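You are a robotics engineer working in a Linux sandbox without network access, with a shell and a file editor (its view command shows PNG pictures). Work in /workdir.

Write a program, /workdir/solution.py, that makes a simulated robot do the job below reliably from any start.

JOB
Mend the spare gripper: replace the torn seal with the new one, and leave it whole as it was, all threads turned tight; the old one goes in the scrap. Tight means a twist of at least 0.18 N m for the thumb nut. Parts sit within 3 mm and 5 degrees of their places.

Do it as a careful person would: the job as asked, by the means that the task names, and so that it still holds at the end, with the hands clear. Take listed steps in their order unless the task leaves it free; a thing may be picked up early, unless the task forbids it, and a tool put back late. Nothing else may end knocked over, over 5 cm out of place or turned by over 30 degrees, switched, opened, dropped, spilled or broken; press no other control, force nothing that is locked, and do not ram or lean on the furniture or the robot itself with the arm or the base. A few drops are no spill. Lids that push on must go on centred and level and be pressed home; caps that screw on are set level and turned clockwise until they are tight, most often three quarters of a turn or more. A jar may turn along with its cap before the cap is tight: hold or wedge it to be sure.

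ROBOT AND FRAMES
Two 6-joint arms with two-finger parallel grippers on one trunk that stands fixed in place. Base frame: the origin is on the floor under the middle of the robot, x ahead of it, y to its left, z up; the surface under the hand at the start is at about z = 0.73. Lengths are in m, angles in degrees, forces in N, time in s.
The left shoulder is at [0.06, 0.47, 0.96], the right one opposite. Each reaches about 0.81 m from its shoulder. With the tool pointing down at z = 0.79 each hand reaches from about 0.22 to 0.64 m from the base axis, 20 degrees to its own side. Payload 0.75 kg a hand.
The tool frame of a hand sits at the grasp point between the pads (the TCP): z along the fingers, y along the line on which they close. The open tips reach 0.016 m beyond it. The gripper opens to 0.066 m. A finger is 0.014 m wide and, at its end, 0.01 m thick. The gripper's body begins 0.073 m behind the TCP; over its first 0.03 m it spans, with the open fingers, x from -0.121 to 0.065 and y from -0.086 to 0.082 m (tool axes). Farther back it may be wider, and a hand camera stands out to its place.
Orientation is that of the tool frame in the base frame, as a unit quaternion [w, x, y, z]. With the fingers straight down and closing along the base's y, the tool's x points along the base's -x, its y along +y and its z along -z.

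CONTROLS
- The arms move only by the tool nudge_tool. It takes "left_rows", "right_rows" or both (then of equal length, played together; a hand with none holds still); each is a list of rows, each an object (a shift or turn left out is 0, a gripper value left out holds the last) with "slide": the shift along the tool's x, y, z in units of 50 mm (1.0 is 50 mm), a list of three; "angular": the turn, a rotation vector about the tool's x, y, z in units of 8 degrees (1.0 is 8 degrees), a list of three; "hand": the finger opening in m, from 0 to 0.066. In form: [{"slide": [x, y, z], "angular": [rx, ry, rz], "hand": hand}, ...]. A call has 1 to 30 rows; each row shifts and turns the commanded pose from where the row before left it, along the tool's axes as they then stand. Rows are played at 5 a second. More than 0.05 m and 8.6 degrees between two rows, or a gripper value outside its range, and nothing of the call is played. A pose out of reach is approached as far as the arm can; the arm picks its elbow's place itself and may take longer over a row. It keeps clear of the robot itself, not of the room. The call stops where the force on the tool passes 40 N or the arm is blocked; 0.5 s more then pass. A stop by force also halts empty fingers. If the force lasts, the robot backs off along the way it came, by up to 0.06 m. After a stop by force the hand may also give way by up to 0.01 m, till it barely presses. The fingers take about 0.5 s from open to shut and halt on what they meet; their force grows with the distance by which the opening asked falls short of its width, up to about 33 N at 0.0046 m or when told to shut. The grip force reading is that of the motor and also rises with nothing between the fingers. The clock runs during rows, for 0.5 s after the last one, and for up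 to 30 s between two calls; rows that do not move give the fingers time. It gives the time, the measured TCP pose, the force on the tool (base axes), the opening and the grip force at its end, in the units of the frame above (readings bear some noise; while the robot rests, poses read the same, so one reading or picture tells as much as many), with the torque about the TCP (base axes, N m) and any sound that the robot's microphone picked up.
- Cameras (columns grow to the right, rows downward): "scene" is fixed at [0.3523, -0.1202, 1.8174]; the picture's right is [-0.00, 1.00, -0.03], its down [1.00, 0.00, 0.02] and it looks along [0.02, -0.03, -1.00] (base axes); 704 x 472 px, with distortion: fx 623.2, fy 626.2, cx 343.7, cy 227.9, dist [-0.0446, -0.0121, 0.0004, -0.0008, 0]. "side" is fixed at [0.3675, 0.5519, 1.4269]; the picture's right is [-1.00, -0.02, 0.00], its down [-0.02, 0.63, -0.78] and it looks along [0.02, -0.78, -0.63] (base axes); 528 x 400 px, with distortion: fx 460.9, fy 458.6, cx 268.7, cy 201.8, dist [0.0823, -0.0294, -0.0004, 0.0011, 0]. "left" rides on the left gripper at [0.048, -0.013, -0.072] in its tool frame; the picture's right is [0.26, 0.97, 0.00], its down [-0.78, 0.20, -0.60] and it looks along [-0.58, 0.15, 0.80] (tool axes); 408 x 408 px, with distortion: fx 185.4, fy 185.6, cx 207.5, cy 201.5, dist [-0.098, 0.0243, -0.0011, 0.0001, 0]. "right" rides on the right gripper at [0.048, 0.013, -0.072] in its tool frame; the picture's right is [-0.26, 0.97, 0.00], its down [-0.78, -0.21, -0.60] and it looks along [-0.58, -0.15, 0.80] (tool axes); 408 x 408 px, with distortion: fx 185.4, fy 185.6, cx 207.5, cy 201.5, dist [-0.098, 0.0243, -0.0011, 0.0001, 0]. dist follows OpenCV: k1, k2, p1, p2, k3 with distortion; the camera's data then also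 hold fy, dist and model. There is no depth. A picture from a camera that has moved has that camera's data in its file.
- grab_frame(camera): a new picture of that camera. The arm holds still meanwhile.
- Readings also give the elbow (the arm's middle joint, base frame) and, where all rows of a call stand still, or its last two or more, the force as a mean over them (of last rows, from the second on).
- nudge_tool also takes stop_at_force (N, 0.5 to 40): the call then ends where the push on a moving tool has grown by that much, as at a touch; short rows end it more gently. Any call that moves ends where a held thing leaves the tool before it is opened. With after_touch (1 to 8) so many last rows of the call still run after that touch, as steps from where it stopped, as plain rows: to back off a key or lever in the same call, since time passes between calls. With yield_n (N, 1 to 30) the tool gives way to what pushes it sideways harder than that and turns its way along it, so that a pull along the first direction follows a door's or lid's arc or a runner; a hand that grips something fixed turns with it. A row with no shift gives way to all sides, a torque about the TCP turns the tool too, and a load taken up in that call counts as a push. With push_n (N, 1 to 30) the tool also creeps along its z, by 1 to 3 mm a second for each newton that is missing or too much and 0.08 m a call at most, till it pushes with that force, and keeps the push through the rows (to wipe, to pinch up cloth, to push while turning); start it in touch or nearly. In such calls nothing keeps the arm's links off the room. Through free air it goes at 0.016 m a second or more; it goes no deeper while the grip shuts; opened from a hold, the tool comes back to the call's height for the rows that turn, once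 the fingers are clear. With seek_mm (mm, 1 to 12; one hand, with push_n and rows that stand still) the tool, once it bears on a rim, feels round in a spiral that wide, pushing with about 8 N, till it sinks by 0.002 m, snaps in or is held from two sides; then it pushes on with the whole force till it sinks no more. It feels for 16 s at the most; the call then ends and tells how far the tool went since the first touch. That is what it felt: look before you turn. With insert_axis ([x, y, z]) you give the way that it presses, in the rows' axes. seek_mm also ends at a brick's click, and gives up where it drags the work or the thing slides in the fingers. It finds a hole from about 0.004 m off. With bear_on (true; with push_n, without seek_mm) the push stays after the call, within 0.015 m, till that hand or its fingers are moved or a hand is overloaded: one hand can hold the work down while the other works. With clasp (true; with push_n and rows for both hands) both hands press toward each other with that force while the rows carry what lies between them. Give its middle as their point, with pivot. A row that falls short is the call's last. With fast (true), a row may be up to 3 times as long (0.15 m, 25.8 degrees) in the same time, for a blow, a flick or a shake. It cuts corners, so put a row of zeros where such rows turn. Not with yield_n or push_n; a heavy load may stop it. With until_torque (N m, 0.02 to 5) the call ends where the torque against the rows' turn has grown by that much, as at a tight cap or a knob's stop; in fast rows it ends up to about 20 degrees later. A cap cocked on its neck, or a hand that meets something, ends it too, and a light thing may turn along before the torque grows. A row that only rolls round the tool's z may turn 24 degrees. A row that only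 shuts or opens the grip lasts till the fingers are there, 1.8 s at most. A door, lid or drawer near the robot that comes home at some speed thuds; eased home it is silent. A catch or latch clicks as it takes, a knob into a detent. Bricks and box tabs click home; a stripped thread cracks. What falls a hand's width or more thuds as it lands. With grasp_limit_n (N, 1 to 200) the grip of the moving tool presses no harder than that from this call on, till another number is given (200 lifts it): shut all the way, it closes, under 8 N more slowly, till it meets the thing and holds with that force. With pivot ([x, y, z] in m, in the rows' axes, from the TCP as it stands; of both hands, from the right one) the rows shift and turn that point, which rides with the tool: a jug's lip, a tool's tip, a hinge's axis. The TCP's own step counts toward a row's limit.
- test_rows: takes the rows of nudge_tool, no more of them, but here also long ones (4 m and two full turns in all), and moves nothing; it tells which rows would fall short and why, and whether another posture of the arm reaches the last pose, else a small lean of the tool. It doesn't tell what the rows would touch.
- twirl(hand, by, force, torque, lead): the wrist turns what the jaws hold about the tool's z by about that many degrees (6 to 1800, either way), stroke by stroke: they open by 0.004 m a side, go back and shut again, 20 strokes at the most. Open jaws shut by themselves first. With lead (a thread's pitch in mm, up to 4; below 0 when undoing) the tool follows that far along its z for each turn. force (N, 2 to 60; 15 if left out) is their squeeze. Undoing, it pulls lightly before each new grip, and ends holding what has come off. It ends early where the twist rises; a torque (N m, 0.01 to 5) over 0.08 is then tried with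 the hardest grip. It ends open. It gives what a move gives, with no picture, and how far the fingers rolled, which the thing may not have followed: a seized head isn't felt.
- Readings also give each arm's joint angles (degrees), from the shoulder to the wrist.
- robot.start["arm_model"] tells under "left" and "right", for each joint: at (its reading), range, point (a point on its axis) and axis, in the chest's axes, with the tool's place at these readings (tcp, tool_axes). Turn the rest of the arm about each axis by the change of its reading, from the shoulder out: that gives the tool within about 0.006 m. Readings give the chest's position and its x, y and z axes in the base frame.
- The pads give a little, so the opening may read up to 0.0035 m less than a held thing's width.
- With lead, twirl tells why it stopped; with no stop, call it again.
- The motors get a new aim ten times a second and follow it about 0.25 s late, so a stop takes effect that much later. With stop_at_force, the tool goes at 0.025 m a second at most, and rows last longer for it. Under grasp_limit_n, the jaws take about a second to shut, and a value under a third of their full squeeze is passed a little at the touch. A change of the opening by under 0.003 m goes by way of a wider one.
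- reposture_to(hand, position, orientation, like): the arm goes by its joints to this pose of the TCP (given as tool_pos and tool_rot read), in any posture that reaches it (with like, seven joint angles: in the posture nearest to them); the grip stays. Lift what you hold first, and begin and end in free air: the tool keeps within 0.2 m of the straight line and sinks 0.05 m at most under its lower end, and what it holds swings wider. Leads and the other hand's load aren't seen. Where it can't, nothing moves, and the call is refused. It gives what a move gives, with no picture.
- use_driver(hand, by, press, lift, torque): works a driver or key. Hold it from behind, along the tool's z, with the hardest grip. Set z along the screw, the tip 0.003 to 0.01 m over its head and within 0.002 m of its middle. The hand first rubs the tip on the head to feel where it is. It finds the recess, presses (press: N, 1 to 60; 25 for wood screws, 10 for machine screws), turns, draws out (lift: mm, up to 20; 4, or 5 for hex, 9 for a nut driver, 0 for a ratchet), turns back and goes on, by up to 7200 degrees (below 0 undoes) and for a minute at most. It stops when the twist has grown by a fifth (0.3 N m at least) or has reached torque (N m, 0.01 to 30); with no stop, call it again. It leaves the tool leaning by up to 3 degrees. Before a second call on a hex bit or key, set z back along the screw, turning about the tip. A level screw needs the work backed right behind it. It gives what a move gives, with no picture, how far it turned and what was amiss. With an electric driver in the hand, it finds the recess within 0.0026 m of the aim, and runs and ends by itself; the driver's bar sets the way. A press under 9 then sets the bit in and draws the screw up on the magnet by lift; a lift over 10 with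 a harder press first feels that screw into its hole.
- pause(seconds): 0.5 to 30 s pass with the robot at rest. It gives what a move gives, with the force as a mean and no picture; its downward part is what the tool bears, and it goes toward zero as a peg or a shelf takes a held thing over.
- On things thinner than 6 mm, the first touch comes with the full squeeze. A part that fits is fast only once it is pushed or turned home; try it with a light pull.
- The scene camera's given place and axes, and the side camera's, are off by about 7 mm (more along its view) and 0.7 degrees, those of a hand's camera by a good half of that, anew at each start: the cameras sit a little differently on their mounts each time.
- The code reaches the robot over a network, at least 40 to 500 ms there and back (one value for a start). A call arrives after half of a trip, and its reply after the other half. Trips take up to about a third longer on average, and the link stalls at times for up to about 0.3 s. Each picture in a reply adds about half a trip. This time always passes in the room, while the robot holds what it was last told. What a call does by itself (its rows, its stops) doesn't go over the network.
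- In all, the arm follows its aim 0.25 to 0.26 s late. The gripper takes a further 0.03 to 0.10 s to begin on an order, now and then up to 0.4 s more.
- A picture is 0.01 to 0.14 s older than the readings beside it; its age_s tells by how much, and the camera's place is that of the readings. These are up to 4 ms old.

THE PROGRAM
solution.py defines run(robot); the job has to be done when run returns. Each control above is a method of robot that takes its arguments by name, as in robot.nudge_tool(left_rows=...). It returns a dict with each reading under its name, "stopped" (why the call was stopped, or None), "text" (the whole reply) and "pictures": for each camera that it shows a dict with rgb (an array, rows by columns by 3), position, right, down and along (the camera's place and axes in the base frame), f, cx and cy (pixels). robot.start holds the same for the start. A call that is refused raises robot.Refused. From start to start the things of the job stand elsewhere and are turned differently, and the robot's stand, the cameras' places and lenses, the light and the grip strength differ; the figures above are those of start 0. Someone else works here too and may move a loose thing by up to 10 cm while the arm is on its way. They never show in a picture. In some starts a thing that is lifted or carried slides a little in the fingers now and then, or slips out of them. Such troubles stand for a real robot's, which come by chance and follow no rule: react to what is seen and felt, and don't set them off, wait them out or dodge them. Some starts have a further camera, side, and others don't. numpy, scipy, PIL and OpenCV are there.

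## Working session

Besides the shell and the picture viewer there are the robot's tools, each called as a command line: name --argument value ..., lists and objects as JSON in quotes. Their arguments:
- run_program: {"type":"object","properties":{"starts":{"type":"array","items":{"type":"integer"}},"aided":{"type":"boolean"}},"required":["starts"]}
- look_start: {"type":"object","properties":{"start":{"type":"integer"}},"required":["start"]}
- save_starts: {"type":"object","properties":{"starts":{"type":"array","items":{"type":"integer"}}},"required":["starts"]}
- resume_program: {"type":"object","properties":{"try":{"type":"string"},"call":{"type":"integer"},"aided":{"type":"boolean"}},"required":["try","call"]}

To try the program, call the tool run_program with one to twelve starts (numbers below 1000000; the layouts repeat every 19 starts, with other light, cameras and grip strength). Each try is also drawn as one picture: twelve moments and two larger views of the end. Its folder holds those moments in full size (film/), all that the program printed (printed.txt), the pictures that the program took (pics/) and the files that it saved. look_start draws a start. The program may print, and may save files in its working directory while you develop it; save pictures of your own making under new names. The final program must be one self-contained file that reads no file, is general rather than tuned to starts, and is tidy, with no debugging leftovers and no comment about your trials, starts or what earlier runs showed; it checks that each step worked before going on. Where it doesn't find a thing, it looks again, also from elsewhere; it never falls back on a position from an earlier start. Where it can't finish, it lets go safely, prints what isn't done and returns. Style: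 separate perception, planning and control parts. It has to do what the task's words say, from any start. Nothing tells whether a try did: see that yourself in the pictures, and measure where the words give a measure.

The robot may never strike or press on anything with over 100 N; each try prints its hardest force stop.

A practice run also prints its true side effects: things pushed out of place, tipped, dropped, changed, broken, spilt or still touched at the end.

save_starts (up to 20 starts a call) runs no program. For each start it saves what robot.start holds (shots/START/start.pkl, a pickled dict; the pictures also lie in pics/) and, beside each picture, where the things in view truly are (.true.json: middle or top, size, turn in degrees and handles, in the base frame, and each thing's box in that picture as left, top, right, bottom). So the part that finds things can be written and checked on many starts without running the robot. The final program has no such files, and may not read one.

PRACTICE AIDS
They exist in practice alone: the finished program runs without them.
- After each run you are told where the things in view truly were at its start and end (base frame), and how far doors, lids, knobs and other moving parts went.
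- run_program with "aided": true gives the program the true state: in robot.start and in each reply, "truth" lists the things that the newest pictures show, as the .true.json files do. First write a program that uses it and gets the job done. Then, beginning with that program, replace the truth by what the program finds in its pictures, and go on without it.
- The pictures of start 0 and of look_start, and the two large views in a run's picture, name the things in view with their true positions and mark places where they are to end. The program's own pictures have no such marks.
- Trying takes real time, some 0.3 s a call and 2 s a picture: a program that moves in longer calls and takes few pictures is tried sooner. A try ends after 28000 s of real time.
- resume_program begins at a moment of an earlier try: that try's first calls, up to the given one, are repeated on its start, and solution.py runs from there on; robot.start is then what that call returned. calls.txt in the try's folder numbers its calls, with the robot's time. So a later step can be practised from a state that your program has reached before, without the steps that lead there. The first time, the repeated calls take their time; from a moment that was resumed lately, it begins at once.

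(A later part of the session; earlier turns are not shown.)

```bash
cd /workdir && cat expbase.py exp3.py exp4.py exp5.py t3.py mont.py; ls runs; ls shots/0 shots/0/pics
```

```text
SEATS={'plate':shift(z=BODY_TOP+SEAL_THICK),'torn':shift(z=BODY_TOP),'nut+':shift(0,STUD_Y,PLATE_TOP),'nut-':shift(0,-STUD_Y,PLATE_TOP),
  'finger+':shift(0,POST_Y,PLATE_TOP+MM),'finger-':upright((0,-POST_Y,PLATE_TOP+MM),np.pi)}
SH={'plate':slab_shape(mm(27.8,77.7),PLATE_THICK,ANY,DARK),'torn':slab_shape(mm(27,77),SEAL_THICK,YELLOW,DARK),'seal':slab_shape(mm(27,77),SEAL_THICK,BLUE,YELLOW),'nut':nut_shape(),'finger':finger_shape()}
class X:
    def __init__(s,robot):
        s.robot=robot;st=robot.start
        chest=pose(st['chest position'],Rotation.from_matrix(np.array(st['chest axes']).T).as_matrix())
        LK={k:Linkage(st['arm_model'][k],chest) for k in ('left','right')}
        s.cal=cal=Calibration(LK,{k:LK[k].angles(reading_pose(st,k)) for k in LK})
        c=[t['centre'] for t in st['truth'] if t['name']=='cover plate'][0]
        cal.place_stand(upright((c[0],c[1],.73)));cal.covariance[24,24]=cal.covariance[25,25]=.002**2;cal.covariance[27,27]=(1*DEG)**2;cal.covariance[26,26]=.001**2
        s.L,s.R=[Arm(robot,k,LK[k],cal) for k in LK]
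        s.on=dict(SEATS)
    def look(s,arm=None,rounds=1):
        arm=arm or s.R;cal=s.cal
        v=arm.look();S=Shape().include(stand_shape())
        for n,T in s.on.items(): S.include(SH[n.strip('+-')],T)
        S.done();bl=[(v.jaws,inv(arm.mount),1*MM)]
        if arm.held: bl.append((SH[arm.held[0]],inv(arm.mount)@arm.held[1],2*MM))
        T0,C=cal.expect(arm.side,v.q,arm.mount);T=T0
        for _ in range(rounds):
            F=fit_shape(v.picture,S,T,C,bl)
            if F is None: print('look: nothing');return v
            T=F.T
        A=adjoint(inv(arm.mount@T0));print('look',s.robot.calls,fmt(np.linalg.solve(A,gap(T0,T))),'match %.2f n %.0f'%(F.match,F.count))
        s.robot.note('fit',T=T,mount=arm.mount,on=dict(s.on),width=arm.width,held=arm.held,stand=cal.stand())
        if F.match>.5: cal.update(arm.side,v.q,arm.mount,F)
        return v
    def peek(s,arm=None):
        arm=arm or s.R;v=arm.look();s.robot.note('fit',T=inv(v.camera)@s.cal.stand(),mount=arm.mount,on=dict(s.on),width=arm.width,held=arm.held,stand=s.cal.stand(),rough=True);return v
    def truth(s,*names):
        for t in s.robot.truth:
            if any(n in t['name'] for n in names): print('   true',t['name'],t.get('centre'),t.get('yaw'),t.get('tilt'),t.get('foot_top_z'))
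    def at(s,x,y,z,yaw): return s.cal.stand()@upright((x,y,z),yaw*DEG)@FLIP
    def say(s,tag,R=None):
        R=R or s.R;k=R.side
        print(tag,fmt(gap(s.cal.stand(),R.tool@inv(FLIP))),'q5 %.1f'%(R.q[5]/DEG),'F',R.force,'M',R.reply[k+'_moment'],'w',R.width,R.reply[k+'_finger_force'],R.reply['stopped'] or '',{k:v for k,v in R.reply.items() if not k.startswith(('left','right','chest','text','truth','pictures','stopped'))})
    def roll(s,angle,rate=20*DEG,rise=0.0,R=None,**o):
        R=R or s.R;n=int(np.ceil(abs(angle)/rate));rows=[{'angular':[0,0,angle/n/(8*DEG)]} for _ in range(n)]
        R.reply=s.robot.nudge_tool(**{R.side+'_rows':rows},**o)
        if R.reply['stopped']: R.resume()
        else: R.command=R.command@turn(z=angle)
    def setup(s):
        L,R,at=s.L,s.R,s.at
        L.glide(upright((0.3,0.3,1.05))@FLIP,.03)
        R.glide(at(-.02,0,.30,0),.03)
        v=R.look();T=inv(R.given_mount);A=adjoint(R.given_mount)
        for _ in range(2): T=fit_shape(v.picture,v.jaws,T,A@spread(3.5,.3)@A.T).T
        R.mount=inv(T)
        s.look(R,3)
        R.glide(at(0,-.03,.27,90),.03);s.look()
    def fingers(s):
        R,at=s.R,s.at
        spots={'finger+':(-.10,-.20),'finger-':(-.10,-.29)}
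        for name,yaw in (('finger+',90),('finger-',-90)):
            y=SEATS[name][1,3]-np.sign(yaw)*.003
            R.glide(at(0,y,.25,0),.03) if yaw<0 else 0
            R.glide(at(0,y,.25,yaw),.03,hand=.044);s.look()
            G=at(0,y,.180,yaw);R.glide(G,.008);R.settle(G);s.say('at finger')
            R.grip(0);s.say('shut')
            R.held=('finger',inv(R.tool)@s.cal.stand()@SEATS[name]);del s.on[name]
            R.glide(at(0,y,.27,yaw),.006);s.say('up');s.look()
            x,y=spots[name]
            R.glide(at(x,y,.27,0),.03);R.glide(at(x,y,.06,0),.02);R.glide(at(x,y,.047,0),.003);s.say('down')
            R.grip(.044);R.held=None;R.glide(at(x,y,.12,0),.01);s.peek();s.truth('finger');R.glide(at(x,y,.27,0),.03)
    def locate(s,kind,T,cov,R=None):
        R=R or s.R;v=R.look();bl=[(v.jaws,inv(R.mount),1*MM)]
        P=inv(v.camera)@T
        for _ in range(2): F=fit_shape(v.picture,SH[kind],P,cov,bl);P=F.T;cov=cov/2
        N=v.camera@F.T;print('locate',kind,fmt(gap(T,N)),'match %.2f n %.0f'%(F.match,F.count),N[:3,3]*1e3);s.robot.note('part',kind_=kind,T=F.T,mount=R.mount,width=R.width)
        return upright(N[:3,3],yaw_of(N))
    def inhand(s,R=None,v=None,cov=spread((1.5,1.5,1.5),(2,1,1))):
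        R=R or s.R;v=v or R.look();bl=[(v.jaws,inv(R.mount),1*MM)];kind,H=R.held
        F=fit_shape(v.picture,SH[kind],inv(R.mount)@H,cov,bl);N=R.mount@F.T
        print('inhand',kind,fmt(gap(H,N)),'match %.2f n %.0f'%(F.match,F.count),'hold',fmt(gap(FLIP,N)),'sd',fmt(np.sqrt(np.diag(F.covariance))));R.held=(kind,N);s.robot.note('part',kind_=kind,T=F.T,mount=R.mount,width=R.width)
    def sayp(s,tag):
        R=s.R;k='right';print(tag,'part',fmt(gap(s.cal.stand(),R.tool@R.held[1])),'F',R.force,'M',R.reply[k+'_moment'],'w',R.width,R.reply['stopped'] or '',R.reply.get('heard',''))
def run(robot):
    robot=Logged(robot)
    try: main(robot)
    finally: robot.save()
def main(robot):
    s=robot.restore('/workdir/runs/007_start0/ck_s8.pkl');R,at=s.R,s.at
    R.glide(at(0,-STUD_Y,.156,-90),.004);R.settle(at(0,-STUD_Y,.156,-90));R.grip(0);s.say('shut')
    R.held=('nut',inv(R.tool)@s.cal.stand()@shift(z=.006)@SEATS['nut-']);del s.on['nut-'];s.inhand()
    def aim(z,dx=0,dy=0): return s.cal.stand()@shift(dx,dy-STUD_Y,z)@inv(R.held[1])
    for dx,dy in ((0,0),(.001,0),(0,.0015),(-.002,0),(0,-.0025),(.003,0),(0,0)):
        R.glide(aim(.148),.003);v=s.look();s.inhand(v=v);ok=R.settle(aim(.1455,dx,dy),across=.0005,point=R.held[1][:3,3],tries=5);s.sayp('above %s %s %s'%(dx,dy,ok))
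        R.glide(aim(.134,dx,dy),.002);s.sayp('   down')
    robot.checkpoint('nuton',s)
    total=0
    for k in range(12):
        R.grip(.035);s.roll(-(R.q[5]+135*DEG));R.grip(0)
        R.play([R.angles_for(shift(z=-.003)@R.tool)]);s.say('pressed')
        if total<5.2*360:
            s.roll(270*DEG,until_torque=.1);total+=270;s.say('rolled %d'%total);s.peek();s.truth('nut')
        else:
            for j in range(27):
                s.roll(10*DEG);total+=10;s.say('rolled %d'%total)
                if abs(R.reply['right_moment'][2])>.12: s.peek();s.truth('nut')
                if abs(R.reply['right_moment'][2])>.2: robot.checkpoint('snug',s);break
            else: continue
            break
    for j in range(12):
        s.roll(3*DEG);s.say('more');s.peek();s.truth('nut')
def main(robot):
    s=robot.restore('/workdir/runs/007_start0/ck_s8.pkl');R,at=s.R,s.at
    R.friction=Friction();R.heard=[]
    def fr(): print('    friction',R.friction.state.T.ravel()/DEG)
    def settle(*a,**k):
        n=robot.calls;ok=R.settle(*a,**k);print('    settle',ok,robot.calls-n)
    N=lambda z,yaw=-90:at(0,-STUD_Y,z,yaw)
    R.glide(N(.156),pace=.004);settle(N(.156));R.grip(0);s.say('shut')
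    R.held=('nut',inv(R.tool)@s.cal.stand()@shift(z=.006)@SEATS['nut-']);del s.on['nut-']
    R.glide(N(.185),pace=.006);R.glide(N(.185,90));R.glide(N(.170,90),pace=.005);v=s.look();s.inhand(v=v);fr()
    H=R.held[1];H=pose(H[:3,3],FLIP[:3,:3]);R.held=('nut',H)
    def aim(z,yaw): return s.cal.stand()@upright((0,-STUD_Y,z),yaw*DEG)@inv(H)
    for k in range(3):
        T=R.lifted(aim(STUD_TOP,90),.004);R.glide(T,pace=.004);s.sayp('glided');settle(T,H[:3,3],across=.0005,spin=5*DEG);s.sayp('above')
        R.sink((R.tool@H)[2,3]-.73-.1365);s.sayp('  sunk');s.peek();s.truth('nut')
        if k<2: R.glide(shift(z=.03)@R.tool,pace=.005,free=False);s.sayp('  lifted');R.glide(aim(.16,90),pace=.005);v=s.look();s.inhand(v=v);H=pose(R.held[1][:3,3],FLIP[:3,:3]);R.held=('nut',H)
    fr();R.held=None
    robot.checkpoint('nuton',s)
    total=0
    def back(): R.relax(.036);R.roll(-(R.q[5]+135*DEG));R.grip(0)
    for k in range(14):
        if k:
            back()
        s.say('gripped')
        if total<5.0*360:
            a=135*DEG-R.q[5];R.roll(a);total+=a/DEG;s.say('rolled %d'%total)
            if k%2==0: s.peek();s.truth('nut')
        else:
            for j in range(18):
                R.roll(15*DEG,rate=7.5*DEG);total+=15;s.say('rolled %d'%total)
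                if R.twist>.11: break
            else: continue
            break
    robot.checkpoint('snug',s);s.peek();s.truth('nut')
    for j in range(14):
        if R.q[5]>150*DEG: back()
        R.roll(6*DEG);s.say('more');
        if j%2: s.peek();s.truth('nut')
        if R.twist>.34: break
    R.relax(.036);R.glide(shift(z=.04)@R.tool,pace=.006);s.on['nut-']=SEATS['nut-'];robot.checkpoint('tight',s)
    F=upright((.318,-.327,.73),np.pi);yaw=0
    R.glide(shift(z=.03)@R.tool,upright((.318,-.327,.96),0)@FLIP,upright((.318,-.327,.83),0)@FLIP,opening=.044)
    F=s.locate('finger',upright((.318,-.327,.73),-np.pi/2),spread(4,(1,1,4)));robot.checkpoint('overfinger',s)
    G=F@upright((0,-.003,.044),np.pi/2)@FLIP
    R.glide(G,pace=.008);settle(G);R.grip(0);s.say('shut');R.held=('finger',inv(R.tool)@F);s.inhand()
    def fin(z): return s.cal.stand()@shift(0,POST_Y,z)@inv(R.held[1])
    R.glide(shift(z=.2)@R.tool,fin(.2),fin(.175));v=s.look();s.inhand(v=v)
    T=R.lifted(fin(POST_TOP),.004);R.glide(T,pace=.005);v=s.look();s.inhand(v=v);T=R.lifted(fin(POST_TOP),.004);settle(T,R.held[1][:3,3],across=.0005);s.sayp('above')
    robot.checkpoint('fingerabove',s)
    R.sink(.010);s.sayp('sunk');s.peek();s.truth('finger')
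    for z in (.138,.135,.132,.129,.126,.123):
        R.glide(fin(z),pace=.003,free=False);s.sayp('down %.3f'%z);s.peek();s.truth('finger')
        if 'click' in R.heard[-1]: break
    R.relax();s.sayp('relaxed');s.inhand();robot.checkpoint('fingeron',s)
    R.glide(shift(z=.002)@R.tool,pace=.003,free=False);s.sayp('pull2')
    R.held=None;R.relax(.04);R.glide(shift(z=.06)@R.tool,pace=.008);s.on['finger+']=SEATS['finger+'];s.look();s.truth('finger')
def main(robot):
    s=robot.restore('/workdir/runs/012_start0/ck_snug.pkl');R,at=s.R,s.at
    for j in range(16):
        R.roll(6*DEG);s.say('more')
        if j%4==3: s.peek();s.truth('nut')
    R.relax(.036);R.glide(shift(z=.04)@R.tool,pace=.006);s.on['nut-']=SEATS['nut-']
    W=lambda x,y,z,yaw=0:upright((x,y,.73+z),yaw*DEG)@FLIP
    R.glide(shift(z=.03)@R.tool,W(.318,-.327,.23),W(.318,-.327,.1),opening=.044)
    F=s.locate('finger',upright((.318,-.327,.73),-np.pi/2),spread(4,(1,1,4)))
    for cycle in range(12):
        G=F@upright((0,-.003,.050),np.pi/2)@FLIP
        R.glide(G,pace=.008);R.settle(G,tries=2);R.grip(0);s.say('shut');R.held=('finger',inv(R.tool)@F);P=lambda x,y,z:upright((x,y,.73+z),-np.pi/2)@inv(R.held[1])
        try:
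            R.glide(P(.318,-.327,.05),*[P(.33,-.33,.12),P(.31,-.35,.04),P(.34,-.31,.10),P(.30,-.33,.04)]*2,P(.318,-.327,.03),pace=.02);s.inhand(cov=spread((2,2,6),(4,2,2)))
            R.glide(P(.318,-.327,-.003),pace=.004,free=False);s.sayp('down')
        except Slipped:
            s.say('LOST');R.held=None;s.peek();s.truth('finger');break
        F=R.tool@R.held[1];F=upright((*F[:2,3],.729),yaw_of(F));R.held=None;R.relax(.044)
from dev import *
def things(k):
    out={}
    for f in glob.glob(f'shots/{k}/pics/*.true.json'):
        for t in json.load(open(f))['things']:
            if 'centre' in t: out[(t['name'],tuple(t['centre']))]=t
    return list(out.values())
if __name__=='__main__':
    ims=[]
    for k in range(19):
        im=np.full((330,470,3),255,np.uint8);px=lambda p:(int((p[1]+.68)*360),int(p[0]*360))
        for t in things(k):
            c=t['centre'];s=t['size'];a=t['yaw']*DEG
            if t['name'] in('thumb nut','gripper finger','torn seal','seal block'): continue
            P=apply(upright(c,a),np.array([[1,1,0],[-1,1,0],[-1,-1,0],[1,-1,0]])*np.array(s)/2)
            cv2.polylines(im,[np.array([px(p) for p in P])],True,{'seal':(255,0,0),'scrap tray':(0,0,255),'cover plate':(0,0,0),'leaflet':(0,150,0)}.get(t['name'],(150,150,150)),1)
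            if t['name']=='leaflet' or k==0: print(k,t['name'],c,s,t['yaw'],t['tilt'],t['foot_top_z'])
        for y in(.47,-.47): cv2.circle(im,px((.06,y)),int(.585*360),(200,200,0),1)
        cv2.line(im,px((.193,-1)),px((.193,1)),(0,0,0))
        ims.append(im)
    mont(ims,4,'tmp/m.png',1,[str(k) for k in range(19)])
    st=pickle.load(open('shots/0/start.pkl','rb'));chest=pose(st['chest position']);L=Linkage(st['arm_model']['right'],chest);print(L.upper,L.fore,L.hand,L.shoulder)
import sys,cv2,numpy as np
def mont(ims,cols,out,scale=1,labels=None):
    ims=[cv2.resize(i,None,fx=scale,fy=scale,interpolation=cv2.INTER_CUBIC if scale>1 else cv2.INTER_AREA) if scale!=1 else i.copy() for i in ims]
    h=max(i.shape[0] for i in ims);w=max(i.shape[1] for i in ims)
    rows=(len(ims)+cols-1)//cols
    M=np.zeros((rows*h,cols*w,3),np.uint8)
    for k,i in enumerate(ims):
        if labels: cv2.putText(i,labels[k],(3,14),cv2.FONT_HERSHEY_SIMPLEX,0.5,(0,255,255),1)
        M[k//cols*h:k//cols*h+i.shape[0],k%cols*w:k%cols*w+i.shape[1]]=i
    cv2.imwrite(out,M)
if __name__=='__main__':
    cols=int(sys.argv[1]);scale=float(sys.argv[2]);fs=sys.argv[3:]
    mont([cv2.imread(f) for f in fs],cols,'/workdir/tmp/m.png',scale,[f.split('/')[-1][:-4] for f in fs])
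002_start7
003_start0
003_start7
004_start0
005_start0
006_start0
007_start0
008_start0
009_start0
010_start0
011_start0
012_start0
013_start0
shots/0:
pics
start.pkl

shots/0/pics:
000_left.json
000_left.png
000_left.true.json
000_right.json
000_right.png
000_right.true.json
000_scene.json
000_scene.png
000_scene.true.json
000_side.json
000_side.png
000_side.true.json
```

```bash
cd /workdir && python3 mont.py 5 0.8 $(for k in 0 3 5 8 12 15 17 18 7 10; do echo shots/$k/pics/*right.png; done)
```

```text
(no output)
```

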